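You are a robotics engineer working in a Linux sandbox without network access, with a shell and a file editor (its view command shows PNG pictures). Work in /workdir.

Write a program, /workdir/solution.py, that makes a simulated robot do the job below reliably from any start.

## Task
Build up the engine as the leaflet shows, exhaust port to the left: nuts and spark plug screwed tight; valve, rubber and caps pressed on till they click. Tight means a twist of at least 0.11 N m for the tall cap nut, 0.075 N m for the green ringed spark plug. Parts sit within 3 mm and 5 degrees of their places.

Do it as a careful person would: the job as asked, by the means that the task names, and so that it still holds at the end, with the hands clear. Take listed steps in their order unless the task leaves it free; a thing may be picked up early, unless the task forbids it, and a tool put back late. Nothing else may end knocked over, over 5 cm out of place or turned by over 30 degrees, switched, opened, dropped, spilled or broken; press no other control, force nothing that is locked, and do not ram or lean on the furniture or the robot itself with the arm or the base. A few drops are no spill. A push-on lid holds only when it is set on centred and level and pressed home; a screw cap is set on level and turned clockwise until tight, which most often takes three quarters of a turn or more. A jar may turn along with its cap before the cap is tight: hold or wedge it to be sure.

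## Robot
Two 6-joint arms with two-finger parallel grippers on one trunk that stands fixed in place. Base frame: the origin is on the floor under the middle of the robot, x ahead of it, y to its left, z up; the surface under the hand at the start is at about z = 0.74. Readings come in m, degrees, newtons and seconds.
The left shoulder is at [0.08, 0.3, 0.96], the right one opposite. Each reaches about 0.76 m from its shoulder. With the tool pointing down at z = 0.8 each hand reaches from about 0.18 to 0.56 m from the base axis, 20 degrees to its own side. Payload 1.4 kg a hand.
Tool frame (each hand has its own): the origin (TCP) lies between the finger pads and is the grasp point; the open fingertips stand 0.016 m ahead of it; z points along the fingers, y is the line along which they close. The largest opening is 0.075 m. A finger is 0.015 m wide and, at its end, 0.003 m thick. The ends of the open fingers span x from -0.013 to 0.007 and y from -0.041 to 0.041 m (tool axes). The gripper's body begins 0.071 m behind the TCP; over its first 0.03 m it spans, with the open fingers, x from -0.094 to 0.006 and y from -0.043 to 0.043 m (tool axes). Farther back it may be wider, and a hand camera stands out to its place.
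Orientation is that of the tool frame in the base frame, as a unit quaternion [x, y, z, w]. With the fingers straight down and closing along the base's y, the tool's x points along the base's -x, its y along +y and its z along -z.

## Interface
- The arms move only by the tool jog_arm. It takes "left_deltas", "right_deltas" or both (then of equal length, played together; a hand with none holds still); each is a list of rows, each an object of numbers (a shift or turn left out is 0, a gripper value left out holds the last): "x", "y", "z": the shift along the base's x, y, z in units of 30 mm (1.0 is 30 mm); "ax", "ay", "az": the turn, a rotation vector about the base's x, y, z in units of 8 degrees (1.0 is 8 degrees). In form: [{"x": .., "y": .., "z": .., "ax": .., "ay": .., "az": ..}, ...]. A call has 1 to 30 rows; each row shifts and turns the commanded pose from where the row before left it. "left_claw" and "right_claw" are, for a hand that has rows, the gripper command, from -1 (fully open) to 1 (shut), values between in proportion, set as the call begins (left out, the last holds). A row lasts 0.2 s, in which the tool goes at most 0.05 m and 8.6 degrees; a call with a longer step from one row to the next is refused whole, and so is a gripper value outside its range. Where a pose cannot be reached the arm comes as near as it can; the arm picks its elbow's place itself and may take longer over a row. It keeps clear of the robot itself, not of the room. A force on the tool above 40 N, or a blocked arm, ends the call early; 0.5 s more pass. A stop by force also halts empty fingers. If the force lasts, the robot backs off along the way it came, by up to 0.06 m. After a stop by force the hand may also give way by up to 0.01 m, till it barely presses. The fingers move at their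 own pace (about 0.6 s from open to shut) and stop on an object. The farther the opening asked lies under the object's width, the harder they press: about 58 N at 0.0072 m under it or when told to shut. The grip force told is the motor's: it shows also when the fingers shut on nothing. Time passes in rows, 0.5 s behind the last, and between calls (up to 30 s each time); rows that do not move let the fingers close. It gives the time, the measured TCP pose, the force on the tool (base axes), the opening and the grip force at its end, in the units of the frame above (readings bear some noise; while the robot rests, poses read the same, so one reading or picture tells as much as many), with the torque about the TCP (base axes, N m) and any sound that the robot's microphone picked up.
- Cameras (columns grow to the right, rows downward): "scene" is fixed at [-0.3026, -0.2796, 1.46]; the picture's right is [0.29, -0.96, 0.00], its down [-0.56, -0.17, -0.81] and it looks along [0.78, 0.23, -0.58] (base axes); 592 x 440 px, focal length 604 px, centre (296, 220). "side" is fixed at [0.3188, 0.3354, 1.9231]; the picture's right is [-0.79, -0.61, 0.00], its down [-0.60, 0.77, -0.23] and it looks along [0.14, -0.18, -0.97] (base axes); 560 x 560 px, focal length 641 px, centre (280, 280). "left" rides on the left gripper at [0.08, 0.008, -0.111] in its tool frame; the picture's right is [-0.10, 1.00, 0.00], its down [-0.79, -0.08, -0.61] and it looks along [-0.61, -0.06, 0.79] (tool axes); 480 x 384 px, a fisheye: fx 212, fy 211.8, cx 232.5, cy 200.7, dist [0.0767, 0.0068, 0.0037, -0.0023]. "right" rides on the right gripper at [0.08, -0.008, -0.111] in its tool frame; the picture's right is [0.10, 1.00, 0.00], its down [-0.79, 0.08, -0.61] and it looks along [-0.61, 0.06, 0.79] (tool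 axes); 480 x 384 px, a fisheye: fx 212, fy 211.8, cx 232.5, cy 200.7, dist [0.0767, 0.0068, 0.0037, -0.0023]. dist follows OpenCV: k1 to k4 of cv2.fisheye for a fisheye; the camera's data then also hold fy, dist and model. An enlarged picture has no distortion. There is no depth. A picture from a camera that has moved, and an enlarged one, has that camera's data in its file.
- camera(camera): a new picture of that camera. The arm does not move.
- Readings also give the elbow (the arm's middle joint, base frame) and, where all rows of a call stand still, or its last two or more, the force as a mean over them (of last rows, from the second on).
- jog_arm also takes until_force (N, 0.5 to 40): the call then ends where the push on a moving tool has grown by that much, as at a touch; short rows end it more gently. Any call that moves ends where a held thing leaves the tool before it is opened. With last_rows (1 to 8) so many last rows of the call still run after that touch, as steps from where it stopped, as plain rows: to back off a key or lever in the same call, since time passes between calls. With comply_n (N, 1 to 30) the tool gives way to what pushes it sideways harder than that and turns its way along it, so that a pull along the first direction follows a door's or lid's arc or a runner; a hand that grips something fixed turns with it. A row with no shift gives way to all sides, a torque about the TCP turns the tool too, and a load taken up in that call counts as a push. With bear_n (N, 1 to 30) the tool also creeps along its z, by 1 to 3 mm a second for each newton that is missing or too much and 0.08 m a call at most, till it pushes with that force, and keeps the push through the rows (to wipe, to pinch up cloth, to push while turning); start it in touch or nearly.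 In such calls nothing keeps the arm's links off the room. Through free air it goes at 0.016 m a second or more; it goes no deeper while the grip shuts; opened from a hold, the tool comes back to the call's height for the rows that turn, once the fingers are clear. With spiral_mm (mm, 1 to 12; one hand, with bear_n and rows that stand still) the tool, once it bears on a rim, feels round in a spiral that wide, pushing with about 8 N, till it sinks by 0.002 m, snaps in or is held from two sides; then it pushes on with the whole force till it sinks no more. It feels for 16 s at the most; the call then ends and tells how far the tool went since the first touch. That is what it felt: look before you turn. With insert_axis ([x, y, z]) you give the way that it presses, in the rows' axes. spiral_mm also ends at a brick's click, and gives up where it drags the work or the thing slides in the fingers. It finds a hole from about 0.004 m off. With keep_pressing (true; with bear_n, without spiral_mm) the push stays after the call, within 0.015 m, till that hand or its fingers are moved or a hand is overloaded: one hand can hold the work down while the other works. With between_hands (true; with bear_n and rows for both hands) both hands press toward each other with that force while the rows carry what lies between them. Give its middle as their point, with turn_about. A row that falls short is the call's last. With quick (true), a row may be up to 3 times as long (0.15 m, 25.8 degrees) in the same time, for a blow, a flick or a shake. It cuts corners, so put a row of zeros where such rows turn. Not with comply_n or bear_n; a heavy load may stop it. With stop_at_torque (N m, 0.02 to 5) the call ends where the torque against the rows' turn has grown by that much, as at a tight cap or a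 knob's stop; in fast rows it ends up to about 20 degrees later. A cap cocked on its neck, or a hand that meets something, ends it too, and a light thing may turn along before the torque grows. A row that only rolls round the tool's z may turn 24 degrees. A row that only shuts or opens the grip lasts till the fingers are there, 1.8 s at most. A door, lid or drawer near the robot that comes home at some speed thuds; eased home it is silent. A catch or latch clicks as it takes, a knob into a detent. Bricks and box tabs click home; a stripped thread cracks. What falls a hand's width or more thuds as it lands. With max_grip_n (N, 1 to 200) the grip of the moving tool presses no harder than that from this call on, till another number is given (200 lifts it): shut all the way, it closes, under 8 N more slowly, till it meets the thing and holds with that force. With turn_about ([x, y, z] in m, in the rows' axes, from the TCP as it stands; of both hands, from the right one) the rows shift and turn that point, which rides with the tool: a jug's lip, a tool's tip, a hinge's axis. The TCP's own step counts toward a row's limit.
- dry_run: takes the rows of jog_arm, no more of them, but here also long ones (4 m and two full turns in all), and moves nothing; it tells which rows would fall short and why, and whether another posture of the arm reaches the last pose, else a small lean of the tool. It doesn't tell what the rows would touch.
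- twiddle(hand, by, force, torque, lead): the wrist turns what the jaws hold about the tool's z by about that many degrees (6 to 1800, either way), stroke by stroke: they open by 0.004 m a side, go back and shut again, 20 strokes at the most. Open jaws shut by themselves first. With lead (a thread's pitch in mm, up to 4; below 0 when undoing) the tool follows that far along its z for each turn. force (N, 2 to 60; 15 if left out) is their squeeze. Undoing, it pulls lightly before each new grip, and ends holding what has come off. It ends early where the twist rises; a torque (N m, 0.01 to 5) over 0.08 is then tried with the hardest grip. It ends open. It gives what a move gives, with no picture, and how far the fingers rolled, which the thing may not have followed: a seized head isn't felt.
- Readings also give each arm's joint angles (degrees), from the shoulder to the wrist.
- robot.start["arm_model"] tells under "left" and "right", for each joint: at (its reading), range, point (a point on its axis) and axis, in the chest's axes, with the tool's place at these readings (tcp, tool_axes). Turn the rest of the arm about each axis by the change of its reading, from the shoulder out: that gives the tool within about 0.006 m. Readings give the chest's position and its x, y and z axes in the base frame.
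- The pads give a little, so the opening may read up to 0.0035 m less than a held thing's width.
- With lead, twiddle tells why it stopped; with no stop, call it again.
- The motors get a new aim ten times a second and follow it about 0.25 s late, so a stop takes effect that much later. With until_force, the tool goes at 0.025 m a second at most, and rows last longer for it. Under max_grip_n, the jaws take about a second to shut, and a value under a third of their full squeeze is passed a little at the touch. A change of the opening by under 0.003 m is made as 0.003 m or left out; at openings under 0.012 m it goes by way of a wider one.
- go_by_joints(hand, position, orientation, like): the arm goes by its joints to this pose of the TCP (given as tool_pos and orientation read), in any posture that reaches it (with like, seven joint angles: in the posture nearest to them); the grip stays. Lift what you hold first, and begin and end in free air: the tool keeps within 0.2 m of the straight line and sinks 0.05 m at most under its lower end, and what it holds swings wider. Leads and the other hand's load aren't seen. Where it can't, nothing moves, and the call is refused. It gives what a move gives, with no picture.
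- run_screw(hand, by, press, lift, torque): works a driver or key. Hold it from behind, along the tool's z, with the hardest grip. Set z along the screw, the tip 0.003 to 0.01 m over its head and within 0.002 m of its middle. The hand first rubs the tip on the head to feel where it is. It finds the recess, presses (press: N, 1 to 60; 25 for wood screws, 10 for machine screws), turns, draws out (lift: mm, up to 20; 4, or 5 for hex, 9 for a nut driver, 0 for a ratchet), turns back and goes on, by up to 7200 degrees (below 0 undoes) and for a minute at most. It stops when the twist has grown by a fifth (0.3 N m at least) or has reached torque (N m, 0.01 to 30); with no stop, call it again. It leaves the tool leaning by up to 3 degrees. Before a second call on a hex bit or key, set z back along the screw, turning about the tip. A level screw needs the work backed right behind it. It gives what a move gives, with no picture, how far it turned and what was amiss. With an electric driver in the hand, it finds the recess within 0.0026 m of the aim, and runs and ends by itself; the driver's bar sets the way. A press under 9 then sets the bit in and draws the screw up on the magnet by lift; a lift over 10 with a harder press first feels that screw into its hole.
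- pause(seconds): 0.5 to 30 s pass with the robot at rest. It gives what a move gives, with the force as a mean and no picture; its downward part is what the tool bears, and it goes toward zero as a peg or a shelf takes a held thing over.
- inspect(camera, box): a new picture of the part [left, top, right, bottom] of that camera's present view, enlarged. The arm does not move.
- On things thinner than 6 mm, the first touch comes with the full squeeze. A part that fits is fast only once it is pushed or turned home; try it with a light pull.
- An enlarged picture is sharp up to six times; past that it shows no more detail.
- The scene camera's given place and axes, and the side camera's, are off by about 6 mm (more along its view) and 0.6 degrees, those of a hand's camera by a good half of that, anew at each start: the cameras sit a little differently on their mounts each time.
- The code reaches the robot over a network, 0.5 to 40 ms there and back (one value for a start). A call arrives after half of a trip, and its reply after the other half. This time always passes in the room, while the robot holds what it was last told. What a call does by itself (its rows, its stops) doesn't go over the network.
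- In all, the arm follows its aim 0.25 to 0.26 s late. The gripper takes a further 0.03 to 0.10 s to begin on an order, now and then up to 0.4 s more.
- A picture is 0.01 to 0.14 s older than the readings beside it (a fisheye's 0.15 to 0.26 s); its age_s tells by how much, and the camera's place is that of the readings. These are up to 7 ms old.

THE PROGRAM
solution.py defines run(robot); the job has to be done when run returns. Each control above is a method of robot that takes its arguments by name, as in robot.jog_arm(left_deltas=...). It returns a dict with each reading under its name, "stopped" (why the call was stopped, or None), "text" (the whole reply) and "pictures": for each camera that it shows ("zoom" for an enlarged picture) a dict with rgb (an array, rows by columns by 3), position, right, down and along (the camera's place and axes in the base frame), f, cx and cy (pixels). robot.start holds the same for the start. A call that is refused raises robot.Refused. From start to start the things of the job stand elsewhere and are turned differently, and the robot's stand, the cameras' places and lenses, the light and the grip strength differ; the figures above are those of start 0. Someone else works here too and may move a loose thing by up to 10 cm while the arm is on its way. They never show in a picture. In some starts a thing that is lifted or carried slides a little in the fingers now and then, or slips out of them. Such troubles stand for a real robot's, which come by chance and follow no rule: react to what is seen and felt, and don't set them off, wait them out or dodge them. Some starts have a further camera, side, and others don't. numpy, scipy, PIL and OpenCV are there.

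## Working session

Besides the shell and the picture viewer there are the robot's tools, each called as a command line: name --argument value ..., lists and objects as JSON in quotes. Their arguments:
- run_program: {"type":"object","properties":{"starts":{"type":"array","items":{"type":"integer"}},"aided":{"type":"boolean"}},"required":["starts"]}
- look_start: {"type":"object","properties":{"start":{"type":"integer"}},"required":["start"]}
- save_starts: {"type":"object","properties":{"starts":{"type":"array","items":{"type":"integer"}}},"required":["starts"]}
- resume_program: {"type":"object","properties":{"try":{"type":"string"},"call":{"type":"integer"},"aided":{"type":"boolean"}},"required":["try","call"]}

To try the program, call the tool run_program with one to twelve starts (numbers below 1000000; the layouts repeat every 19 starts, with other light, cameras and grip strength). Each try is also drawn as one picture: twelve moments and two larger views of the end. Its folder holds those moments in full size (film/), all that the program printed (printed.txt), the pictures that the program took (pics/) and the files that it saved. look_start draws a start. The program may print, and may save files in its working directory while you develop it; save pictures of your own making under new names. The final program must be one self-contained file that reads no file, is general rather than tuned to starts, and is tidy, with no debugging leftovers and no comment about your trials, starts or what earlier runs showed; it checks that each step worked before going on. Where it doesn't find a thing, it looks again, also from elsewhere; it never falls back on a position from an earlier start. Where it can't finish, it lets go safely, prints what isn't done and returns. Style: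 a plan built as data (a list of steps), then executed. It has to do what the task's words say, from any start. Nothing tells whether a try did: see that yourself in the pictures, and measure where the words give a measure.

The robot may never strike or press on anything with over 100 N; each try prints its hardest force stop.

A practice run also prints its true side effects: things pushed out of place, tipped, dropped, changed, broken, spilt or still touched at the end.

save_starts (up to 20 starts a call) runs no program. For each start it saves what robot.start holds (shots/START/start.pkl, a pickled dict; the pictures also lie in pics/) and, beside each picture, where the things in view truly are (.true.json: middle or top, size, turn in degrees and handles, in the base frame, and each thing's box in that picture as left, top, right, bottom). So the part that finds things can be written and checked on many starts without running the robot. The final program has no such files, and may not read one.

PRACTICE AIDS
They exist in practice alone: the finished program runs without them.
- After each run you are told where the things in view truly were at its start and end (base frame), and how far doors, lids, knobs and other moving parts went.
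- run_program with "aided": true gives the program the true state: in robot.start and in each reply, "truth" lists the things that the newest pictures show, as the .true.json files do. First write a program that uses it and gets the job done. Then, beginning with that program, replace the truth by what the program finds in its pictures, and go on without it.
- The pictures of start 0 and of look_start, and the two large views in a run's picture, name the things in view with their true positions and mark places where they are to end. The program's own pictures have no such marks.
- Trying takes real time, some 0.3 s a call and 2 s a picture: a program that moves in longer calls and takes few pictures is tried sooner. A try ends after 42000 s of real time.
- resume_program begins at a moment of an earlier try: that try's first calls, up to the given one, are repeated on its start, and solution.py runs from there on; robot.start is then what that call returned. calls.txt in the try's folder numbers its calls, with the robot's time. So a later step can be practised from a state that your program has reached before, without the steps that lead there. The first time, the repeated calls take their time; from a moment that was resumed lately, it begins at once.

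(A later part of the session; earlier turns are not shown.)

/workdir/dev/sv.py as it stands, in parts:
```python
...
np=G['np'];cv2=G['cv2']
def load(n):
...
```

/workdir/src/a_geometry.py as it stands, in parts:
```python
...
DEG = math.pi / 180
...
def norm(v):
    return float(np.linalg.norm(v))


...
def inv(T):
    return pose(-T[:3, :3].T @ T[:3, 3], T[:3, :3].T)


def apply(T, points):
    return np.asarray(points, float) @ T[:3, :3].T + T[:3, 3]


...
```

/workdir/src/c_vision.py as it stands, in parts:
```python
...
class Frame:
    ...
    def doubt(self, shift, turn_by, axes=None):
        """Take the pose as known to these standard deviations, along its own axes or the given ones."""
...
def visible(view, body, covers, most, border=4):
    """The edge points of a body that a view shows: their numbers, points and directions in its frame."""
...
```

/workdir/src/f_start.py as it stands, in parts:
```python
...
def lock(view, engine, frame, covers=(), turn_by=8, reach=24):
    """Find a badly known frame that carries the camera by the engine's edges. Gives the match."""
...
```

```bash
cd /workdir/dev; cat t28.py t30.py all28.sh sv.py; (sh all28.sh > /tmp/all28.out 2>&1 &)
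```

```text
from sv import *
import sys,time
exec(open('t30.py').read())
def survey(n,verbose=False):
    e,V=load(n)
    if not verbose: QUIET.update(['found','align'])
    if not os.environ.get('CAND'): QUIET.add('cand')
    t0=time.time();F=Finder(e.room,V);out=[]
    out+=F.find([BLOCK,BOARD]);hints=[(WASHER,b.T@pose((x*MM,y*MM,.015))) for b in out if b.kind is BOARD for x,y in WASHER_RIBS]
    for g in ([BASE_GASKET],[HEAD_GASKET]): out+=F.find(g)
    hints+=[(RACK,pose((*b.T[:2,3],TABLE),rot(Z*(heading(b.T[:3,0])+k*math.pi/2)))@pose((.06,0,0))) for b in out if b.kind.lift for k in range(4)]
    for g in ([RACK],[BARREL,HEAD],[LEAFLET]): out+=F.find(g,hints)
    F.align([b for b in out if not b.kind.lift])
    for g in ([OIL_CAP]+[WASHER]*4,[PLUG_CAP],[VALVE,RUBBER,PLUG],[NUT]*4+[DOWEL]*2): out+=F.find(g,hints)
    e.found=out;compare(n,e);print('   t %.0f'%(time.time()-t0),flush=True) if verbose else 0
    im=ortho([v for v in V if not v.wide],e.engine.T,cell=1.1)
    for b in out:
        for h in b.shape.hulls[:3]:
            p=apply(inv(e.engine.T)@b.T,h)*1000;cv2.polylines(im,[cv2.convexHull(np.c_[(p[:,0]+570)/1.1,(320-p[:,1])/1.1].astype(np.int32))],True,(0,255,0),1)
    cv2.putText(im,str(n),(5,20),0,.7,(0,255,255),2);cv2.imwrite(f'/tmp/s{n}.png',im)
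    e.found=out;os.makedirs('/workdir/dev/sur',exist_ok=True);os.chdir('/workdir/dev/sur')
    names={id(v):k for k,v in _named().items()};names[id(ROBOT)]='ROBOT'
    class P(pickle.Pickler):
        def persistent_id(s,o): return names.get(id(o))
    with open(f'{n}.pkl','wb') as f: pickle.dump((0,0),f);P(f).dump(e)
for n in map(int,sys.argv[1:]): survey(n,len(sys.argv)==2)
from sv import *
def got(n):
    G['ROBOT']=Fake(n);return load_ck(f'/workdir/dev/sur/{n}.pkl',G['ROBOT'])[0]
def compare(n,e,verbose=True):
    out=e.found;T=truth(n);M=np.eye(4)
    for it in range(4):
        A=[];B=[]
        for t in T:
            c=[b for b in out if b.name==t['name']]
            if c and t['name'] not in('barrel','plug'):
                b=min(c,key=lambda b:norm(apply(M,b.centre())-t['centre']))
                if norm(apply(M,b.centre())-t['centre'])<[.05,.03,.012,.008][it]: A.append(b.centre()[:2]@[1,1j]);B.append(np.array(t['centre'][:2])@[1,1j])
        A=np.array(A);B=np.array(B);r=np.sum((B-B.mean())*np.conj(A-A.mean()));r/=abs(r);s=B.mean()-r*A.mean();M=pose((s.real,s.imag,0),rot(Z*np.angle(r)))
    bad=[]
    for t in T:
        c=[b for b in out if b.name==t['name']]
        if not c: continue
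        b=min(c,key=lambda b:norm(apply(M,b.centre())-t['centre']));d=norm(apply(M,b.centre())-t['centre'])*1000;ti=angle(b.T[:3,2],Z)/DEG
        if d>(12 if b.name=='barrel' else 4) or (abs(ti-t['tilt'])>5): bad.append(f"{b.name} {d:.0f}mm {ti:.0f}/{t['tilt']}")
    if not verbose: return M
    print(n,'miss',[k.name for k in (BLOCK,BOARD,RACK,LEAFLET,OIL_CAP,VALVE,RUBBER,DOWEL,BASE_GASKET,BARREL,HEAD_GASKET,HEAD,WASHER,NUT,PLUG,PLUG_CAP) if sum(b.kind is k for b in out)<k.count],bad,'low',[(b.name,float(round(b.merit,2))) for b in out if b.merit<.88])
if sys.argv[0]=='t30.py':
    for n in range(19): compare(n,got(n))
(python3 t28.py 0 2 4 6 8 10 12 14 16 18 > /tmp/o1 2>&1 & python3 t28.py 1 3 5 7 9 11 13 15 17 > /tmp/o2 2>&1; wait); cat /tmp/o1 /tmp/o2 | sort -n | cut -c1-250
from off import *
boot('lay9.py');G.pop('upgrade')
import __main__,json
src=open('/workdir/dev/lib.py').read();exec(src[src.index('def unpack'):],G)
np=G['np'];cv2=G['cv2']
def load(n):
    d=f'{"048" if n<10 else "049"}_start{n}';f=max(glob.glob(f'/workdir/runs/{d}/ck_*'),key=lambda f:float(f.split('ck_')[1].split('_')[0]))
    e=ck(d+'/'+os.path.basename(f),n);views=[G['unpack'](x) for x in pickle.load(open(f'/workdir/runs/{d}/views.pkl','rb'))];first={}
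    e.engine.shape=G['engine_shape']();e.room.bodies=[e.engine];e.room.trunk.shape=G['trunk_shape']()
    for v in views:
        v.wide=v.d['wide'];v.arm=e.arms[v.d['side']=='right'];f=first.setdefault(v.d['stop'],v);v.frame.parent=f.frame.parent;v.covers=f.covers
        v.limbs=np.vstack([v.arm.limb_balls(v.d['q'])[:11],v.arm.other.outline(v.d['oq'])])
    cells=e.bench_cells()
    for a in e.arms:
        own=[v for v in views if v.arm is a]
        if own: a.bench=G['bench_tint'](own,cells)
    return e,views
NAMES={'base gasket':'base gasket','copper head gasket':'head gasket','finned barrel':'barrel','cylinder head':'head','hollow dowel':'dowel','thick washer':'washer','tall cap nut':'nut'}
def truth(n):
    seen={}
    for k in (n%19,n%19+19):
        for f in glob.glob(f'/workdir/shots/{k}/pics/*.true.json'):
            for t in json.load(open(f))['things']:
                nm=NAMES.get(t['name']) or ('plug' if t['name'].endswith('plug') else 'plug cap' if t['name'].endswith('plug cap') else t['name'].split()[-1])
                seen[(nm,tuple(round(x,2) for x in t['centre']))]=dict(t,name=nm)
    return list(seen.values())
```

```bash
cd /workdir; cat src/c_vision.py src/f_start.py
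```

```text
# ---------------------------------------------------------------- fitting shapes to pictures

class Frame:
    """A pose within a parent frame, with what is known of it before a fit."""

    fuzz = 0.05  # by how many pixels its outline may seem too large or too small

    def __init__(self, T, parent=None, shape=None):
        self.T, self.parent, self.shape = T.copy(), parent, shape
        self.prior, self.info, self.spread = self.T, np.zeros((6, 6)), np.zeros((6, 6))

    def world(self):
        return self.T if self.parent is None else self.parent.world() @ self.T

    def chain(self):
        return [self] + ([] if self.parent is None else self.parent.chain())

    def doubt(self, shift, turn_by, axes=None):
        """Take the pose as known to these standard deviations, along its own axes or the given ones."""
        sigma = np.r_[np.broadcast_to(shift, 3), np.broadcast_to(turn_by, 3)]
        R = np.eye(3) if axes is None else axes.T @ self.world()[:3, :3]
        both = np.kron(np.eye(2), R)
        self.prior, self.info = self.T.copy(), both.T @ np.diag(sigma ** -2.0) @ both
        return self


class View:
    """A pinhole picture, taken from a frame whose axes are right, down and along."""

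    def __init__(self, picture, frame):
        self.rgb, self.frame = picture["rgb"], frame
        self.f, self.centre = float(picture["f"]), np.array([picture["cx"], picture["cy"]]) - 0.5
        self.size = np.array(self.rgb.shape[1::-1])
        self.soft = cv2.GaussianBlur(self.rgb.astype(np.float32), (0, 0), 0.7)
        self.maps, self.covers = {}, []

    def eye(self):
        return self.frame.world()[:3, 3]

    def project(self, points):
        p = apply(inv(self.frame.world()), points)
        return p[..., :2] / np.maximum(p[..., 2:], 1e-3) * self.f + self.centre

    def inside(self, pixels, border=3):
        return np.all((pixels >= border) & (pixels < self.size - 1 - border), axis=-1)

    def ray(self, pixels):
        flat = (np.asarray(pixels, float) - self.centre) / self.f
        return unit(np.concatenate([flat, np.ones_like(flat[..., :1])], -1)) @ self.frame.world()[:3, :3].T

    def on_level(self, pixels, z):
        ray = self.ray(pixels)
        return self.eye() + ray * (z - self.eye()[2]) / np.minimum(ray[..., 2:], -1e-3)

    def pixel_size(self, point):
        return float(apply(inv(self.frame.world()), point)[2]) / self.f

    def normals(self, points, along):
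        """Pixels of edge points, the normals there, and how squarely each edge is seen."""
        pixels = self.project(points)
        step = self.project(points + along * 1e-4) - pixels
        square = np.linalg.norm(np.cross(unit(points - self.eye()), along), axis=1)
        return pixels, unit(step) @ np.array([[0.0, 1], [-1, 0]]), square

    def steps(self, pixels, normals, reach):
        """The offsets and strengths of colour steps along each normal."""
        offsets = np.arange(-reach - 2, reach + 3, dtype=np.float32)
        profile = 0
        for side in (-1.2, 0, 1.2):
            centre = pixels + side * normals[:, ::-1] * [1, -1]
            grid = (centre[:, None] + offsets[None, :, None] * normals[:, None]).astype(np.float32)
            profile = profile + cv2.remap(self.soft, grid, None, cv2.INTER_LINEAR,
                                          borderMode=cv2.BORDER_REPLICATE) / 3
        change = np.linalg.norm(profile[:, 2:] - profile[:, :-2], axis=2)
        before, peak, after = change[:, :-2], change[:, 1:-1], change[:, 2:]
        is_peak = (peak > before) & (peak >= after)
        exact = offsets[2:-2] + 0.5 * (after - before) / np.maximum(2 * peak - before - after, 1e-3) * is_peak
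        contrast = np.maximum(peak - 2.5, 0) / (profile[:, 2:-2].mean(2) + 40)
        strength = is_peak * contrast / (contrast + 0.06)
        best = np.argsort(-strength, axis=1)[:, :6]
        return np.take_along_axis(exact, best, 1), np.take_along_axis(strength, best, 1)

    def edge_maps(self, shrink):
        """How strongly an edge of each of eight directions lies at or next to each pixel."""
        if shrink not in self.maps:
            small = cv2.resize(self.soft, None, fx=1 / shrink, fy=1 / shrink, interpolation=cv2.INTER_AREA)
            gx, gy = (cv2.Sobel(small, cv2.CV_32F, k, 1 - k) / 4 for k in (1, 0))
            xx, xy, yy = (np.einsum("ijk,ijk->ij", a, b) for a, b in ((gx, gx), (gx, gy), (gy, gy)))
            contrast = np.maximum(np.sqrt(xx + yy) - 3, 0) / (small.mean(2) + 40)
            strength = contrast / (contrast + 0.1) / (xx + yy + 1e-3) ** 3
            maps = []
            for c, s in polygon(1.0, 16)[:8].astype(np.float32):
                response = strength * (c * c * xx + 2 * c * s * xy + s * s * yy) ** 3
                maps.append(cv2.GaussianBlur(response, (0, 0), 0.7))
            self.maps[shrink] = maps
        return self.maps[shrink]


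def unhidden(eye, points, covers, owner=None):
    """Which of the points the covering bodies leave in sight."""
    seen = np.ones(len(points), bool)
    for body in covers:
        if not seen.any():
            break
        back = inv(body.world())
        grow = -0.25 * MM if body is owner else getattr(body, "halo", -0.25 * MM)
        seen[seen] = ~body.shape.hides(apply(back, eye), apply(back, points[seen]), grow)
    return seen


def visible(view, body, covers, most, border=4):
    """The edge points of a body that a view shows: their numbers, points and directions in its frame."""
    T = body.world()
    points, along, exists = body.shape.outline(apply(inv(T), view.eye()))
    pixels, _, square = view.normals(apply(T, points), along @ T[:3, :3].T)
    keep = np.flatnonzero(exists & view.inside(pixels, border) & (square > 0.3))
    keep = keep[thinned(len(keep), 3 * most)]
    covers = [body] + [c for c in dict.fromkeys(view.covers + list(covers)) if c is not body]
    keep = keep[unhidden(view.eye(), apply(T, points[keep]), covers, body)]
    keep = keep[thinned(len(keep), most)]
    return keep, points[keep], along[keep]


def thinned(count, most):
    return np.sort(np.argsort(np.arange(count) * 0.618034 % 1)[:most])


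class Trace:
    """The edges of one body in one view, with the colour steps found near them."""

    def __init__(self, view, body, covers, reach, most):
        self.view, self.body = view, body
        self.numbers, self.points, along = visible(view, body, covers, most)
        T = body.world()
        self.pixels, self.normals, _ = view.normals(apply(T, self.points), along @ T[:3, :3].T)
        self.offsets = self.strengths = np.zeros((0, 1))
        self.swell, self.outward, self.reach = 0.0, np.zeros(0), 4
        if len(self.points):
            grain = view.pixel_size(apply(T, self.points.mean(0)))
            self.reach = int(np.clip(reach / max(grain, 1e-5), 4, 36))
            self.offsets, self.strengths = view.steps(self.pixels, self.normals, self.reach)
            spokes = self.pixels - self.pixels.mean(0)
            self.outward = np.sum(spokes * self.normals, 1) / (np.linalg.norm(spokes, axis=1).mean() + 1)

    def match(self, sigma):
        """The distance from each edge point to its likeliest step, and the belief in that step."""
        moved = np.sum((self.view.project(apply(self.body.world(), self.points)) - self.pixels) * self.normals, 1)
        errors = self.offsets - (moved + self.swell * self.outward)[:, None]
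        belief = self.strengths * np.exp(-0.5 * (errors / sigma) ** 2)
        best = belief.argmax(1)[:, None]
        return np.take_along_axis(errors, best, 1)[:, 0], np.take_along_axis(belief, best, 1)[:, 0]

    def pull(self):
        """The world points, and how a shift of each moves its pixel along the normal."""
        world = apply(self.body.world(), self.points)
        camera = self.view.frame.world()
        p = apply(inv(camera), world)
        slope = np.c_[self.normals, -np.sum(self.normals * p[:, :2], 1) / p[:, 2]] * self.view.f / p[:, 2:]
        return world, slope @ camera[:3, :3].T

    def jacobian(self, free):
        world, slope = self.pull()
        J = np.zeros((len(world), 6 * len(free)))
        for k, frame in enumerate(free):
            sign = (frame in self.body.chain()) - (frame in self.view.frame.chain())
            if sign:
                T = frame.world()
                J[:, 6 * k:6 * k + 6] = sign * np.c_[slope @ T[:3, :3], np.cross(world - T[:3, 3], slope) @ T[:3, :3]]
        return J


def fit(pairs, free, covers=(), reach=2.5 * MM, most=350):
    """Move the free frames till each (view, body) pair's edges lie on colour steps.

    Gives for each pair the share of its edge points that found a step, and how many there were."""
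    size = 6 * len(free)
    for span, finest, shares in ((reach, 1.6, np.linspace(1, 0, 6)), (0, 0.8, (0.6, 0.4, 0.2, 0, 0))):
        traces = [Trace(view, body, covers, span, most) for view, body in pairs]
        for share in shares:
            total = np.diag(np.r_[np.zeros(size), [trace.body.fuzz ** -2 for trace in traces]])
            push = -total @ np.r_[np.zeros(size), [trace.swell for trace in traces]]
            for trace, column in zip(traces, np.eye(len(traces))):
                if len(trace.points):
                    sigma = finest * (0.6 * trace.reach / finest) ** share
                    errors, belief = trace.match(sigma)
                    weight = belief / (belief + 0.25) / max(sigma, 1.0) ** 2 / (1 + len(errors) / 150)
                    J = np.hstack([trace.jacobian(free), np.outer(trace.outward, column)])
                    total += J.T @ (J * weight[:, None])
                    push += J.T @ (weight * errors)
            for k, frame in enumerate(free):
                own = slice(6 * k, 6 * k + 6)
                total[own, own] += frame.info
                push[own] -= frame.info @ between(frame.prior, frame.T)
            step = np.linalg.solve(total, push)
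            for k, frame in enumerate(free):
                frame.T = nudge(frame.T, step[6 * k:6 * k + 6])
            for trace, change in zip(traces, step[size:]):
                trace.swell += change
    spread = np.linalg.inv(total)
    for k, frame in enumerate(free):
        frame.spread = spread[6 * k:6 * k + 6, 6 * k:6 * k + 6]
    return [(float(np.mean(np.minimum(t.match(1.2)[1] / 0.5, 1))) if len(t.points) else 0.0, len(t.points))
            for t in traces]


def gather(layers, pixels, reach):
    """The mean of each pixel's layer round that pixel, for every shift up to reach."""
    total = np.zeros((2 * reach + 1,) * 2, np.float32)
    for layer, (u, v) in zip(layers, np.round(pixels).astype(int).tolist()):
        top, left = max(v - reach, 0), max(u - reach, 0)
        patch = layer[top:max(v + reach + 1, 0), left:max(u + reach + 1, 0)]
        top, left = top - v + reach, left - u + reach
        total[top:top + patch.shape[0], left:left + patch.shape[1]] += patch
    return total / max(len(pixels), 1)


def edge_scores(view, pixels, normals, shrink, reach):
    maps = view.edge_maps(shrink)
    direction = np.round(np.arctan2(normals[:, 1], normals[:, 0]) * 8 / math.pi).astype(int) % 8
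    return gather([maps[d] for d in direction], (pixels + 0.5) / shrink - 0.5, reach)


def best_shift(scores, shrink):
    v, u = np.unravel_index(scores.argmax(), scores.shape)
    return float(scores[v, u]), (np.array([u, v]) - len(scores) // 2) * float(shrink)


def guesses(view, body, covers, motions, reach, shrink, keep=1, most=160):
    """Try world motions of a body, each with every small shift in the picture.

    Gives the best ones: the score, the motion, and the turn about the eye that makes the shift."""
    found, T = [], body.world()
    _, points, along = visible(view, body, covers, most, border=-reach * shrink // 2)
    if len(points) < 8:
        return [(0.0, np.eye(4), np.eye(4))]
    for motion in motions:
        world = apply(motion @ T, points)
        pixels, normals, _ = view.normals(world, along @ (motion @ T)[:3, :3].T)
        score, shift = best_shift(edge_scores(view, pixels, normals, shrink, reach), shrink)
        middle = pixels.mean(0)
        found.append((score, motion, about(view.eye(), swing(view.ray(middle), view.ray(middle + shift)))))
    return sorted(found, key=lambda item: -item[0])[:keep]


def refind(view, body, covers, motions, slack, shift, turn_by, axes):
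    """Fit a body that may be off by some slack, or by one of the motions. Gives its match and its edge count.

    Shift and turn_by are the doubts along the axes."""
    start, centre, results = body.T.copy(), body.centre(), []
    pixels = slack / view.pixel_size(centre)
    shrink = max(2, round(pixels / 20))
    for _, motion, glance in guesses(view, body, covers, motions, max(round(pixels / shrink), 2), shrink, keep=2):
        ray, way = unit(apply(glance @ motion, centre) - view.eye()), centre - view.eye()
        far = np.sum((way @ axes) * (ray @ axes) / np.square(shift)) / np.sum(np.square(ray @ axes / shift))
        body.T = start
        move_frame(body, shifted(motion, view.eye() + far * ray - apply(motion, centre)))
        fit([(view, body)], [body.doubt(shift, turn_by, axes)], covers, reach=2 * MM)
        results.append((fit([(view, body)], [body], covers, MM)[0], body.T.copy()))
    result, body.T = max(results, key=lambda item: item[0][0])
    return result


def move_frame(frame, motion):
    """Move a frame by a motion given in base axes."""
    frame.T = frame.T @ inv(frame.world()) @ motion @ frame.world()


# ---------------------------------------------------------------- getting one's bearings

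def tint(rgb):
    """Redness, yellowness and brightness, all as logarithms."""
    r, g, b = np.moveaxis(np.log(np.asarray(rgb, np.float32) + 8), -1, 0)
    return np.stack([r - g, g - b, (r + g + b) / 3], -1)


def lock(view, engine, frame, covers=(), turn_by=8, reach=24):
    """Find a badly known frame that carries the camera by the engine's edges. Gives the match."""
    start, results = frame.T.copy(), []
    ray = unit(engine.centre() - view.eye())
    motions = [about(view.eye(), rot(ray * a * DEG)) for a in range(-turn_by, turn_by + 1, 2)]
    for _, motion, glance in guesses(view, engine, covers, motions, reach, 5, keep=2):
        frame.T = start.copy()
        move_frame(frame, inv(glance @ motion))
        fit([(view, engine)], [frame], covers, reach=12 * MM)
        match, count = fit([(view, engine)], [frame], covers, 5 * MM)[0]
        results.append((match * min(count / 150, 1), frame.T.copy(), frame.spread))
    match, frame.T, frame.spread = max(results, key=lambda result: result[0])
    return match


def spot_engine(view):
    """The engine, found by its red plate, and how well it matches."""
    cell = 4 * MM
    grid = np.stack(np.broadcast_arrays(np.arange(0.15, 0.95, cell)[None], np.arange(-0.7, 0.7, cell)[:, None], TABLE), -1)
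    colour = tint(cv2.remap(view.soft, view.project(grid).astype(np.float32), None, cv2.INTER_LINEAR))
    red = ((colour[..., 0] > 0.5) & (colour[..., 1] < 0.5 * colour[..., 0])).astype(np.uint8)
    red = cv2.morphologyEx(red, cv2.MORPH_OPEN, np.ones((2, 2), np.uint8))
    blobs = cv2.connectedComponents(cv2.dilate(red, np.ones((9, 9), np.uint8)))[1] * red
    sizes = np.bincount(blobs.ravel(), minlength=2)
    best, shape = (None, 0.0), engine_shape()
    for number in 1 + np.argsort(-sizes[1:])[:3]:
        if sizes[number] < 100:
            break
        points = grid[blobs == number]
        middle = (points.min(0) + points.max(0)) / 2
        tries = []
        for yaw in np.arange(-200, 21, 5) * DEG:
            body = Body("engine", shape, pose(middle - 0.055 * compass(yaw), rot(Z * yaw)))
            tries.append(guesses(view, body, [], [np.eye(4)], 16, 4)[0] + (body,))
        for _, _, glance, body in sorted(tries, key=lambda item: -item[0])[:3]:
            body.T[:3, 3] = view.on_level(view.project(apply(glance, body.T[:3, 3])), TABLE)
            start = body.doubt((0.05, 0.05, 0.02), (0.05, 0.05, 0.2)).T.copy()
            fit([(view, body)], [body], reach=15 * MM)
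            match, count = fit([(view, body)], [body], reach=7 * MM)[0]
            if match * min(count / 150, 1) > best[1] and norm(body.T[:3, 3] - start[:3, 3]) < 0.08:
                best = body, match * min(count / 150, 1)
        if best[1] > 0.6:
            break
    return best


def find_mount(arm):
    """Find how the camera sits on the hand from the look of the fingers."""
    camera, pairs = Frame(arm.mount).doubt(3 * MM, 0.3 * DEG), []
    for opening in (0.07, 0.03):
        arm.jaws(opening, rows=3)
        view = arm.picture(apply(arm.hand.T, [0, 0, -0.015]), 0.075)
        view.frame, camera.parent = camera, None
        for finger in arm.fingers:
            pairs.append((view, Body("finger", finger.shape, finger.T)))
        view.covers = [Body("palm", PALM, np.eye(4), halo=3 * MM)]
    fit(pairs, [camera], reach=6 * MM)
    if min(match for match, _ in fit(pairs, [camera])) < 0.4:
        return False
    arm.mount = camera.T
    return True


BENCH = (-0.57, -0.255), (0.55, 0.44)


def unknown_shape():
    """The space that is kept out of till the things on the bench have been seen."""
    s = Shape(50)
    s.box((-600, -260, 0), (600, 450, 190), "grey")
    s.solid([(x, y, z) for x in (-560, 130) for y, z in ((100, 0), (250, 380), (450, 380), (450, 0))], "grey")
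    return s.finish()


class Eyes:
    """What the two hand cameras find out about the arms and the engine."""

    def __init__(self, robot):
        self.robot, self.room = robot, Room()
        self.arms = [Arm(robot, side, self.room) for side in ("left", "right")]
        self.arms[0].other, self.arms[1].other = self.arms[::-1]
        self.engine, self.sightings = None, []

    def place(self, x, y, z=0.0):
        """A point given in mm in the engine's frame."""
        return apply(self.engine.T, np.array([x, y, z]) * MM)

    def set_engine(self, engine):
        """Stand the engine level on the bench; the bench's walls go with it."""
        engine.T = pose((*engine.T[:2, 3], TABLE), rot(Z * heading(engine.T[:3, 0])))
        self.engine = self.room.engine = engine
        right, back = engine.T[:3, 0], engine.T[:3, 1]
        self.room.walls = np.array([np.r_[right, -right @ apply(engine.T, (*BENCH[0], 0))],
                                    np.r_[-back, back @ apply(engine.T, (*BENCH[1], 0))]])

    def wide_views(self):
        for arm in self.arms:
            yield arm.picture(np.array([0.48, 0.3 * arm.linkage.foot[1], TABLE]), 0.24)
        for name, picture in self.robot.start["pictures"].items():
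            if name not in ("left", "right"):
                twice = {key: 2 * picture[key] for key in ("f", "cx", "cy")}
                twice["rgb"] = cv2.resize(picture["rgb"], None, fx=2, fy=2, interpolation=cv2.INTER_CUBIC)
                axes = rot(rotvec(np.c_[picture["right"], picture["down"], picture["along"]]))
                yield View(twice, Frame(pose(picture["position"], axes)))
        for swivel in (25, 0, 50, -20):
            for arm in self.arms:
                yaw = -math.copysign(swivel * DEG, arm.linkage.foot[1])
                spot = arm.linkage.foot * [1, 1, 0] + 0.28 * compass(yaw) + 1.06 * Z
                arm.travel(arm.postures(pose(spot, stance(yaw, 20 * DEG)))[0], rest=3)
                yield arm.picture(spot * [1, 1, 0] + 0.15 * compass(yaw) + TABLE * Z, 0.24)
                arm.park()

    def find_engine(self):
        best = None, 0.0
        for count, view in enumerate(self.wide_views()):
            best = max(best, spot_engine(view), key=lambda found: found[1])
            if best[1] > 0.8 or (best[1] > 0.7 and count > 2):
                return best[0]
        if best[1] < 0.5:
            raise Trouble("the engine is not to be seen")
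        return best[0]

    def covers(self, arm):
        """What may hide things from an arm's camera."""
        return [body for body in self.room.bodies if body.name != "unknown"] + arm.other.cover()

    def sight(self, arm, rough=False):
        """Take a picture of the engine and learn from it where the hand is. Tells whether that worked."""
        view = arm.picture(self.place(45, 0, 80), 0.15)
        arm.hand.doubt(0.03 if rough else 0.004, 0.08 if rough else 0.02)
        match = lock(view, self.engine, arm.hand, self.covers(arm), *((8, 24) if rough else (0, 8)))
        if match < 0.7:
            arm.read(arm.reply)
            return False
        self.sightings.append((arm.linkage, arm.q, arm.slack, inv(self.engine.T) @ arm.hand.T, arm.hand.spread / 8))
        return True

    def study(self, arm, views=7):
        """Look at the engine from postures that tell most about the arm's errors."""
        target, done = self.place(45, 0, 70), 0
        for _ in range(2 * views):
            postures = arm.viewpoints(target, (0.27, 0.36), (35, 90))[0]
            postures = postures[thinned(len(postures), 150)]
            doubts = []
            for q in postures:
                influence = arm.linkage.influence(q, np.zeros(6))[1] * np.array([1, 1, 1, 0.15, 0.15, 0.15])[:, None]
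                doubts.append(math.log(np.trace(influence @ arm.linkage.spread @ influence.T))
                              - (0.35 if done else 3) * norm((q - arm.q) * JOINT_COST))
            for q in postures[np.argsort(doubts)[::-1]]:
                if norm(q - arm.q) > 0.3 and arm.free(q[None]) > 0.025 and (done > 1 or arm.linkage.true(q)[2][2, 3] > 1.01):
                    arm.travel(q, rest=3)
                    break
            if self.sight(arm, rough=done < 3):
                done += 1
                calibrate(self.sightings, self.engine, True)
                self.set_engine(self.engine)
                arm.read(arm.reply)
            if done == views:
                return
        if done < 4:
            raise Trouble(f"the {arm.side} camera does not make out the engine")

    def get_bearings(self):
        """Lift the hands, find the engine and learn the errors of the arms and cameras."""
        for arm in self.arms:
            arm.glide(pose(arm.hand.T[:3, 3] + [-0.01, 0, 0.13], stance(0.0, 8 * DEG)), step=0.03)
            if not find_mount(arm):
                arm.glide(shifted(arm.hand.T, [-0.04, 0, 0.02]), step=0.03)
                find_mount(arm)
            arm.jaws(0.06)
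        self.set_engine(self.find_engine())
        self.room.bodies = [self.engine, Body("unknown", unknown_shape(), np.eye(4), self.engine)]
        for arm in self.arms:
            arm.other.park()
            self.study(arm)
```

```bash
cd /workdir; sed -n 95,260p src/b_shapes.py; tail -12 src/g_parts.py; grep -n "^def \|^class " src/a_geometry.py | cut -c1-110
```

```text
    for z in (0, 1.5):
        s.ring(bore, z)
        for x, y in STUDS:
            s.ring(hole, z, at(x, y))
    s.bore = bore
    return s.finish()


def barrel_shape():
    s = Shape(2.5)
    s.lathe([(25.5, 0), (25.5, 10)], "black", rings=(0,))
    for z in np.linspace(10, 71, 7):
        s.slab(94, 94, 12, z, z + 3, "black")
    s.slab(76, 76, 12, 10, 73, "black", loops=())
    s.prism(rounded(76, 76, 12), 73, 74.1, "grey", loops=(1,), uprights=False)
    s.ring(21.2, 74.1)
    for x, y in STUDS:
        s.ring(5.25, 74.1, at(x, y))
    s.lathe([(15, 38), (15, 68)], "grey", at(0, 0, 38, -X), rings=(1,))
    s.ring(11.4, 68, at(0, 0, 38, -X))
    s.bore = 21.2
    return s.finish()


def head_shape():
    s = Shape(2.0)
    s.slab(94, 94, 12, 0, 12, "grey")
    s.ring(7.6, 12)
    for x, y in STUDS:
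        s.ring(4.4, 12, at(x, y))
    sideways = pose(matrix=np.c_[Y, Z, X])
    for side in (1, -1):
        for x, end, top in ((15.1, 46, 14.7), (43, 40, 12.9)):
            outline = np.array([(-end, 12), (end, 12), (end, 18.7), (top, 32), (-top, 32), (-end, 18.7)])
            s.prism(outline, side * x - 1.5, side * x + 1.5, "grey", sideways)
        s.prism(np.array([(17, 12), (46, 12), (46, 18.7), (17, 30.6)]) * [side, 1], -1.5, 1.5, "grey", sideways)
    return s.finish()


def washer_shape():
    s = Shape(0.8)
    s.lathe([(8, 0), (8, 2.5)], "yellow")
    s.ring(3.9, 0)
    s.ring(3.9, 2.5)
    return s.finish()


def nut_shape():
    s = Shape(0.8)
    s.prism(hexagon(13), 0, 24.8, "grey")
    s.solid(np.vstack([level(hexagon(13), 24.8), level(hexagon(11), 26)]), "grey")
    s.loop(hexagon(11), 26)
    s.ring(4.4, 0)
    return s.finish()


def plug_shape():
    s = Shape(1.0)
    s.lathe([(5.5, 0), (6.8, 1), (6.8, 12)], "black", rings=(0, 2))
    s.lathe([(10, 12), (10, 20)], "grey")
    s.prism(hexagon(20.6), 20, 29.2, "grey")
    s.lathe([(6, 29.2), (6, 60.4), (5, 61.9)], "grey")
    s.lathe([(3, 61.9), (3, 69.3)], "grey")
    for z in (33.9, 35, 36.4, 37.5):
        s.ring(6.05, z)
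    return s.finish()


def plug_cap_shape():
    s = Shape(1.0)
    s.lathe([(10.5, 0), (10.5, 36), (7, 46)], "scarlet", rings=(0, 2))
    s.ring(7.8, 0)
    return s.finish()


WASHER_RIBS = [(x, -27) for x in (-75, -25, 25, 75)]
PEGS = [(x, 15) for x in (-75, -25, 25, 75)] + [(-120, 0), (120, 0)]


def board_shape():
    s = Shape(2.5)
    s.plank(279.5, 99.5, 0, 8, "wood")
    for x, y in PEGS:
        s.lathe([(3, 8), (3, 14)], "wood", at(x, y))
    for x, y in WASHER_RIBS:
        s.plank(6, 24, 8, 15, "wood", at(x, y))
    return s.finish()


def rack_shape():
    s = Shape(2.5)
    s.plank(220, 60, 0, 4, "wood")
    for y in (-18, 18):
        s.plank(220, 8, 4, 14, "wood", at(0, y))
    return s.finish()


def block_shape():
    s = Shape(3.0)
    s.plank(140, 140, 0, 28, "wood")
    s.loop(rounded(27.8, 35.8, 0), 28, at(0, 35))
    s.ring(7.45, 28, at(-45, -35))
    s.ring(8.45, 28, at(45, -35))
    return s.finish()


def leaflet_shape():
    s = Shape(6.0)
    face = pose((0, 0, 6.5), rot(X * 60 * DEG)) @ at(0, 150)
    s.prism(rounded(420, 300, 0), -3, 0, "paper", face, loops=(1,), uprights=False)
    s.solid([(x, y, z) for x in (-210, 210) for y, z in ((3, 0), (185, 0), (185, 10), (130, 220))], "paper")
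    return s.finish()


# Along a finger: z, the x of its sloping edge, and the y of its inner and outer faces.
FINGER = np.array([(16, -5.5, -0.1, 2.8), (-10.8, -29.7, 0.7, 7.5), (-28, -45.5, 1.8, 14.7), (-40, -62, 2.6, 19.7),
                   (-46, -77, 3.0, 22.2), (-50, -96, 3.0, 24), (-59, -96, 3.0, 25)])
FINGER_EDGE = 5.5


def finger_shape(side):
    s = Shape(2.0)
    cuts = np.array([[(FINGER_EDGE, side * outer, z), (FINGER_EDGE, side * inner, z), (x, side * inner, z),
                      (x, side * min(outer, 15), z)] for z, x, inner, outer in FINGER])
    for k in range(len(cuts) - 1):
        s.solid(np.vstack(cuts[k:k + 2]), "black")
        for a, b in zip(cuts[k, :3], cuts[k + 1, :3]):
            if k < 3:
                s.line(a, b)
    s.line(cuts[0, 0], cuts[0, 1])
    s.line(cuts[0, 1], cuts[0, 2])
    s.box((-96, -side * 30, -68), (6, side * 25, -59), "black")
    return s.finish()


def palm_shape():
    s = Shape(3.0)
    s.box((-95, -44, -86), (6, 44, -66), "black")
    s.solid(np.vstack([level(polygon(32, 12), z) for z in (-86, -200)]), "black", at(-43.5))
    return s.finish()


def camera_shape():
    s = Shape(3.0)
    s.box((-20, -12, -132), (100, 12, -112), "black")
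    return s.finish()


def finger_balls():
    """Balls (x, y, z, radius) that cover the finger on the +y side; they are finest at the tip."""
    balls = []
    for z in (16, 13, 10, 6, 2, -3, -9, -16, -24, -33, -42, -50, -60):
        far, inner, outer = (np.interp(-z, -FINGER[:, 0], FINGER[:, k]) for k in (1, 2, 3))
        radius = min((outer - inner) / 2, (16 - z) / 8)
        for x in np.linspace(FINGER_EDGE - radius, far + radius, 2 + round((FINGER_EDGE - far) / (4 + 2 * radius))):
            balls += [(x, y, z, radius) for y in {round(inner + radius, 1), round(outer - radius, 1)}]
    return np.array(balls) * MM


FINGER_BALLS = finger_balls()
PALM_BALLS = np.array([(x, y, -74, 14) for x in (-84, -64, -44, -24, -4) for y in (-32, -11, 11, 32)]
                      + [(-43.5, 0, z, 32) for z in (-100, -125, -150, -175)] + [(-80, 0, -95, 18)]
                      + [(x, 0, -124, 10) for x in (0, 18, 36, 54, 70)] + [(88, 0, -121, 21)]) * MM
FINGERS, PALM, CAMERA = {side: finger_shape(side) for side in (1, -1)}, palm_shape(), camera_shape()




def plan_moves(arms, part, goals):
    """The moves that bring a part to a goal: at once if that is easy, else by putting it down on the way."""
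    stations = [[Station(arm, part, part.T)] for arm in arms]
    moves, cost = cheapest_way(stations, [np.inf], goals, 1)
    if cost > REGRASP_COST + 1.5:
        stops = list(stopovers(arms[0].room, arms, part))
        for arm, row in zip(arms, stations):
            row += [Station(arm, part, T) for T, _ in stops]
        moves, cost = cheapest_way(stations, [np.inf] + [toll for _, toll in stops], goals, 4)
    return moves, cost
18:class Trouble(Exception):
24:def unit(v):
28:def norm(v):
32:def wrap(angle, period=2 * math.pi):
36:def rot(vector):
40:def rotvec(matrix):
44:def pose(position=(0, 0, 0), matrix=None):
52:def turn(axis, angle):
56:def inv(T):
60:def apply(T, points):
64:def shifted(T, by):
68:def about(point, matrix):
73:def nudge(T, step):
78:def between(A, B):
84:def gap(A, B):
89:def blend(A, B, share):
94:def swing(a, b):
100:def angle(a, b):
104:def heading(v):
108:def compass(yaw):
112:def polygon(radius, corners, phase=0.0):
117:def rounded(width, depth, radius, steps=4):
127:def level(outline, z):
131:def at(x=0.0, y=0.0, z=0.0, axis=Z):
139:class Shape:
```

```bash
sleep 240; cat /tmp/all28.out; pgrep -f t28.py | wc -l
```

```text
2
```

```bash
sleep 100; cat /tmp/all28.out; pgrep -f t28.py | wc -l
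```

```text
1
```

```bash
sleep 20; cat /tmp/o1 /tmp/o2 | sort -n | cut -c1-250
```

```text
0 miss [] ['nut 1mm 56/127'] low []
1 miss [] [] low [('nut', 0.74)]
2 miss [] [] low []
3 miss [] [] low []
4 miss ['nut'] ['nut 59mm 90/0'] low []
5 miss ['nut', 'plug cap'] ['dowel 200mm 90/0', 'nut 130mm 90/90'] low [('dowel', 0.83)]
6 miss [] [] low []
7 miss ['oil cap', 'valve', 'nut', 'plug'] ['dowel 88mm 0/0', 'dowel 5mm 0/0', 'washer 4mm 0/0', 'washer 51mm 0/0', 'nut 191mm 90/90', 'nut 9mm 79/90', 'nut 75mm 79/90', 'plug cap 11mm 90/90'] low [('washer', 0.83), ('washer', 0.82), ('rubber', 0.75)
8 miss [] [] low []
9 miss [] ['nut 1mm 66/115'] low []
10 miss ['rack', 'head gasket', 'washer', 'nut'] ['washer 52mm 0/0', 'nut 69mm 90/90'] low [('washer', 0.82)]
11 miss [] [] low []
12 miss [] [] low [('nut', 0.74)]
13 miss ['rack', 'head gasket'] ['barrel 15mm 0/0'] low []
14 miss [] ['nut 2mm 108/75'] low []
15 miss ['rack'] ['base gasket 14mm 1/0', 'head gasket 13mm 1/0', 'head 6mm 0/0'] low [('nut', 0.87)]
16 miss [] ['barrel 15mm 0/0', 'dowel 200mm 90/0'] low [('dowel', 0.81)]
17 miss [] [] low []
18 miss ['washer', 'nut'] ['base gasket 8mm 0/0', 'head gasket 9mm 0/0', 'dowel 145mm 90/0', 'dowel 5mm 1/0', 'washer 101mm 0/0', 'washer 51mm 0/0', 'nut 10mm 90/90', 'nut 137mm 90/90', 'nut 150mm 90/90', 'plug cap 4mm 90/88', 'valve 5mm 0/0'] low [(
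```

```bash
cd /workdir/dev; cat mont.py | head -20; python3 - <<'E'
import cv2,numpy as np
for name,ns in (('a',(7,18)),('b',(10,5))):
    cv2.imwrite(f'/tmp/m{name}.png',np.vstack([cv2.imread(f'/tmp/s{n}.png') for n in ns]))
print(cv2.imread('/tmp/ma.png').shape)
E
```

```text
import sys,cv2,numpy as np
def mont(ims,cols,out='/tmp/a.png',scale=1,gain=1):
    ims=[cv2.imread(i) if isinstance(i,str) else i for i in ims]
    h=max(i.shape[0] for i in ims);w=max(i.shape[1] for i in ims)
    W=np.zeros((h*((len(ims)+cols-1)//cols),w*cols,3),np.uint8)
    for k,i in enumerate(ims):
        if i.ndim==2: i=cv2.cvtColor(i,cv2.COLOR_GRAY2BGR)
        W[k//cols*h:k//cols*h+i.shape[0],k%cols*w:k%cols*w+i.shape[1]]=i
    if gain!=1: W=(255*(W/255.)**(1/gain)).astype(np.uint8)
    if scale!=1: W=cv2.resize(W,None,fx=scale,fy=scale,interpolation=cv2.INTER_AREA if scale<1 else cv2.INTER_CUBIC)
    cv2.imwrite(out,W)
if __name__=='__main__':
    mont(sys.argv[3:],int(sys.argv[1]),scale=float(sys.argv[2]),gain=1.3)
(1074, 991, 3)
```

View /tmp/ma.png

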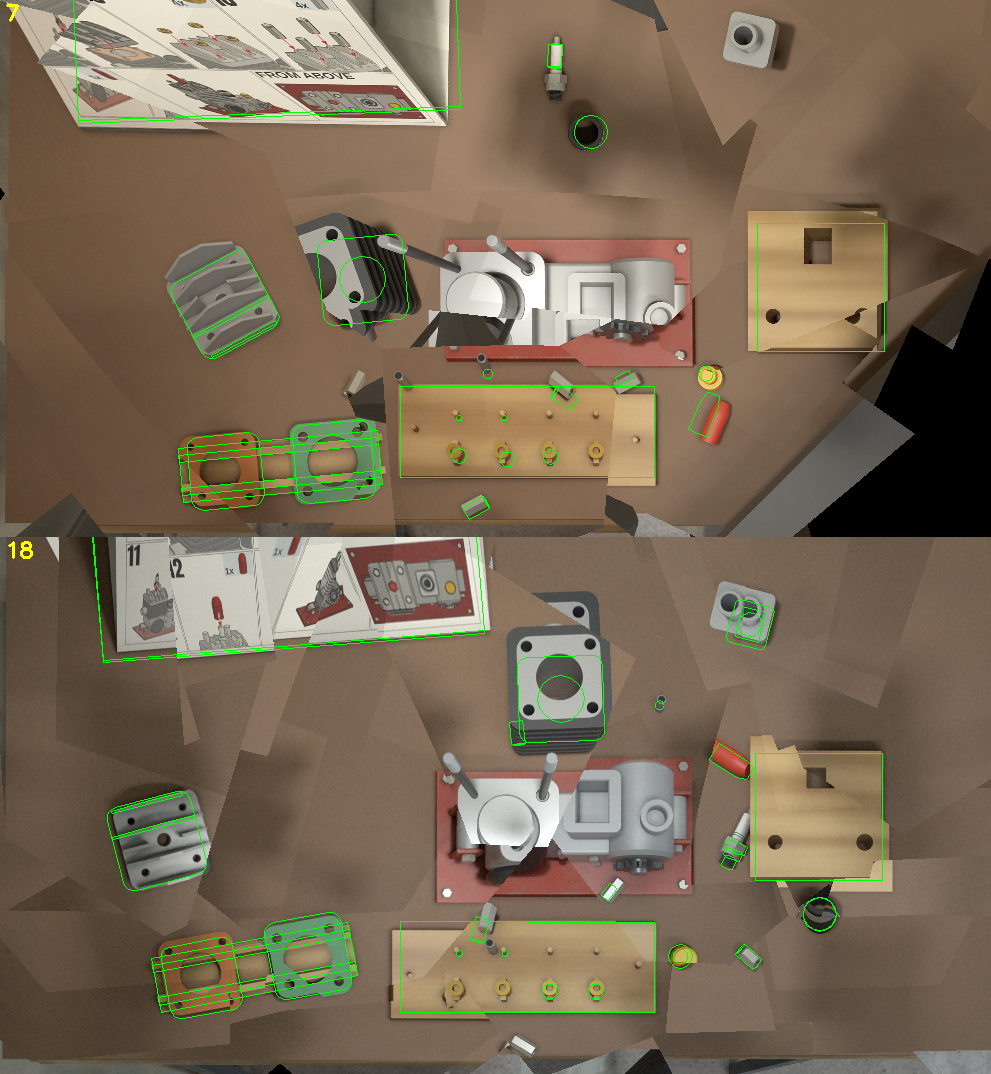

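```bash
cd /workdir; sed -n 1,154p src/d_linkage.py | sed -n 60,154p; cat dev/exp20.py
```

```text
        T[..., :3, :3] = fork @ turns(0, math.pi / 2 - angles[..., 4]) @ DOWN @ turns(2, angles[..., 5])
        T[..., :3, 3], T[..., 3, 3] = points[..., 5, :] + T[..., :3, :3] @ self.tip, 1
        across = plane[..., 1]
        return points, np.stack([plane[..., 2], across, across, across, -fork[..., 0], T[..., :3, 2]], -2), T

    def solve(self, T):
        """The joint angles for tool poses, and by what angle they keep clear of their limits."""
        wrist = T[..., :3, 3] - T[..., :3, :3] @ self.tip - self.foot
        swivel = np.arctan2(wrist[..., 1], wrist[..., 0])
        R = turns(2, -swivel) @ T[..., :3, :3]
        pitch = np.arctan2(-R[..., 0, 2], -R[..., 2, 2]) + math.pi
        rest = wrist[..., 2] + 1j * np.hypot(wrist[..., 0], wrist[..., 1]) - self.bars[0]
        rest = rest - self.bars[3] * np.exp(1j * pitch)
        upper, fore = np.abs(self.bars[1:3])
        cosine = (np.abs(rest) ** 2 - upper ** 2 - fore ** 2) / (2 * upper * fore)
        bend = np.arccos(np.clip(cosine, -1, 1))
        elbow = bend - np.angle(self.bars[2] / self.bars[1])
        shoulder = np.angle(rest / (self.bars[1] + self.bars[2] * np.exp(1j * elbow)))
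        angles = np.stack([swivel, shoulder, elbow, wrap(pitch - shoulder - elbow),
                           np.arccos(np.clip(R[..., 1, 2], -1, 1)), np.arctan2(R[..., 1, 0], R[..., 1, 1])], -1)
        room = np.minimum(angles - self.limits[:, 0], self.limits[:, 1] - angles).min(-1)
        spare = upper + fore - np.abs(rest)
        return angles, np.minimum(room, (spare - 4.5 * MM) * DEG / (1.3 * MM))

    def weight(self, angles):
        """The torque of the arm's weight about each joint."""
        points, axes, T = self.links(angles)
        ends = np.concatenate([points[..., 1:, :], (T @ [-0.04, 0, -0.04, 1])[..., None, :3]], -2)
        outer = np.cumsum(MASSES[::-1])[::-1, None]
        moments = np.cumsum((MASSES[:, None] * (points + ends) / 2)[..., ::-1, :], -2)[..., ::-1, :] - outer * points
        return 9.8 * (axes[..., 1] * moments[..., 0] - axes[..., 0] * moments[..., 1])

    def base(self):
        return shifted(about(self.foot, rot(self.errors[BASE][3:])), self.errors[BASE][:3])

    def slip(self, q, slack=0.0):
        """True joint angles less their readings; slack (-1 to 1) is where each motor stands within its play."""
        return self.errors[OFFSET] + self.errors[SAG] * self.weight(q) + self.errors[PLAY] * slack

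    def true(self, q, slack=0.0):
        """The links where they truly are at the given readings."""
        points, axes, T = self.links(q + self.slip(q, slack))
        base = self.base()
        return apply(base, points), axes @ base[:3, :3].T, base @ T

    def readings(self, T):
        """The readings at which the tool truly has these poses, and the room left to the limits."""
        angles, room = self.solve(inv(self.base()) @ T)
        q = angles - self.slip(angles - self.errors[OFFSET])
        return q, np.minimum(room, np.minimum(q - self.limits[:, 0], self.limits[:, 1] - q).min(-1))

    def jacobian(self, q, point=None):
        points, axes, T = self.true(q)
        return np.c_[np.cross(axes, (T[:3, 3] if point is None else point) - points), axes].T

    def influence(self, q, slack):
        """The tool's true pose, and how each error nudges it."""
        T = self.true(q, slack)[2]
        back = np.kron(np.eye(2), T[:3, :3].T)
        J = back @ self.jacobian(q)
        base = np.eye(6)
        base[:3, 3:] = np.cross(np.eye(3), T[:3, 3] - self.foot).T
        return T, np.hstack([J, J * self.weight(q), J * slack, back @ base, np.eye(6)])


def calibrate(sightings, engine, engine_free):
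    """Fit the arms' errors, and the engine's place, to hand poses that were seen relative to the engine."""
    linkages = list(dict.fromkeys(s[0] for s in sightings))
    size = len(ERROR_SPREAD)
    sigma = np.r_[np.array([0.05, 0.05, 0.2]) * (1 if engine_free else 1e-7), np.tile(ERROR_SPREAD, len(linkages))]
    roughness = np.diag(np.r_[np.full(3, 0.5 * MM), np.full(3, 0.1 * DEG)] ** 2)
    for round_number in range(4):
        total = np.diag(sigma ** -2.0)
        push = total @ np.concatenate([np.zeros(3)] + [USUAL_ERRORS - k.errors for k in linkages])
        for linkage, q, slack, seen, spread in sightings:
            T, influence = linkage.influence(q, slack)
            J = np.zeros((6, len(sigma)))
            first = 3 + size * linkages.index(linkage)
            J[:, first:first + size] = influence
            J[:3, :3] = -T[:3, :3].T @ np.c_[X, Y, np.cross(Z, T[:3, 3] - engine.T[:3, 3])]
            J[3:, 2] = -T[2, :3]
            error = between(nudge(T, linkage.errors[MOUNT]), engine.T @ seen)
            weight = np.linalg.inv(spread + roughness)
            if round_number:
                weight /= 1 + error @ weight @ error / 30
            total += J.T @ weight @ J
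            push += J.T @ weight @ error
        spread = np.linalg.inv(total * np.outer(sigma, sigma)) * np.outer(sigma, sigma)
        step = spread @ push
        engine.T = pose(engine.T[:3, 3] + [step[0], step[1], 0], rot(Z * step[2]) @ engine.T[:3, :3])
        for k, linkage in enumerate(linkages):
            own = slice(3 + size * k, 3 + size * (k + 1))
            linkage.errors, linkage.spread = linkage.errors + step[own], spread[own, own]


def script(robot,e):
    global STATE
    e=STATE=Hands(robot);e.get_bearings();print('bearings',robot.last['t'],len(e.sightings),time.process_time());checkpoint(e,'bearings')
    out=[]
    for k,views in enumerate(e.scan(e.bench_cells(),2,[])): out+=[pack(v,stop=k,wide=v is views[0]) for v in views]
    pickle.dump(out,open('views.pkl','wb'));print('stops',k+1,'views',len(out));checkpoint(e,'scanned')
```

```bash
cd /workdir/dev; cat > t31.py <<'E'
from sv import *
import sys
for n in map(int,sys.argv[1:]):
    e,V=load(n);out=[]
    for v in V:
        if v.wide:
            h=v.frame.parent;T0=h.T.copy();h.doubt(.01,.03)
            m=lock(v,e.engine,h,[],0,10)
            k=len(visible(v,e.engine,[],400)[0])
            p=apply(e.engine.T,[.05,0,.05]);d=(apply(h.T@inv(T0),p)-p)*1000
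            out.append(f"{v.d['side'][0]}{v.d['stop']}:{norm(d):.0f}({m:.2f})" if m>.55 else '-')
    print(n,' '.join(out),[ (a.side,np.round(a.linkage.errors[:6]/DEG,1).tolist()) for a in e.arms] if len(sys.argv)<5 else '',flush=True)
E
python3 t31.py 0 1 2 3 4 5 6 7 8 9 > /tmp/o1 2>&1 & python3 t31.py 10 11 12 13 14 15 16 17 18 > /tmp/o2 2>&1; wait; cat /tmp/o1 /tmp/o2 | cut -c1-200
```

```text
0 - r1:14(0.69) r2:1(0.96) l3:3(0.87) r4:1(0.89) l5:5(0.95) r6:36(0.62) l7:4(0.91) 
1 - r1:2(0.85) l2:4(0.88) r3:3(0.66) l4:45(0.71) r5:1(0.88) - - l8:2(0.92) - r10:2(0.89) - 
2 - r1:2(0.91) l2:2(0.85) r3:2(0.74) r4:2(0.90) - r6:8(0.61) r7:1(0.90) - r9:2(0.93) r10:4(0.85) - 
3 - r1:7(0.78) r2:1(0.94) r3:2(0.91) - r5:2(0.87) r6:17(0.76) 
4 l0:3(0.61) r1:4(0.78) r2:1(0.91) r3:1(0.90) - r5:2(0.92) r6:22(0.68) 
5 - r1:4(0.80) r2:1(0.94) r3:1(0.91) r4:3(0.92) l5:82(0.61) r6:5(0.88) 
6 - r1:3(0.82) r2:1(0.93) r3:1(0.90) - r5:2(0.95) r6:6(0.85) 
7 - r1:8(0.84) r2:18(0.97) l3:4(0.89) r4:11(0.91) r5:9(0.87) l6:14(0.84) r7:9(0.84) 
8 l0:1(0.87) r1:4(0.88) l2:2(0.89) - r4:1(0.86) r5:1(0.90) r6:53(0.68) l7:5(0.94) r8:4(0.88) - r10:6(0.87) l11:2(0.68) 
9 l0:3(0.89) r1:2(0.69) l2:11(0.91) r3:2(0.92) l4:17(0.84) r5:2(0.90) r6:1(0.92) r7:2(0.91) - - r10:9(0.90) r11:1(0.91) 
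10 l0:40(0.62) r1:2(0.87) r2:3(0.76) l3:2(0.93) r4:3(0.91) - r6:2(0.87) r7:4(0.85) - - r10:2(0.92) r11:52(0.62) 
11 - r1:2(0.84) r2:1(0.97) l3:2(0.89) r4:2(0.91) l5:2(0.95) r6:54(0.63) l7:21(0.84) 
12 l0:3(0.90) r1:1(0.90) l2:3(0.91) - r4:4(0.87) l5:3(0.90) r6:22(0.70) l7:9(0.69) - r9:1(0.81) l10:2(0.92) - 
13 l0:83(0.57) r1:13(0.84) r2:25(0.64) l3:25(0.77) r4:1(0.89) r5:1(0.92) - r7:2(0.91) r8:3(0.91) l9:31(0.69) r10:2(0.82) r11:8(0.78) 
14 l0:5(0.91) r1:2(0.83) r2:1(0.91) r3:1(0.92) - r5:2(0.90) r6:6(0.86) 
15 - r1:2(0.87) r2:1(0.92) l3:39(0.62) - r5:1(0.90) r6:2(0.88) l7:72(0.75) 
16 - r1:8(0.79) r2:4(0.84) l3:19(0.97) r4:2(0.89) l5:2(0.92) - r7:6(0.86) r8:3(0.89) - r10:2(0.91) - 
17 - r1:16(0.81) r2:1(0.91) - r4:1(0.90) r5:1(0.91) r6:4(0.86) 
18 l0:12(0.89) r1:9(0.82) l2:13(0.95) r3:1(0.90) r4:2(0.87) - r6:1(0.92) r7:2(0.99) - l9:12(0.92) l10:15(0.91) - 
```

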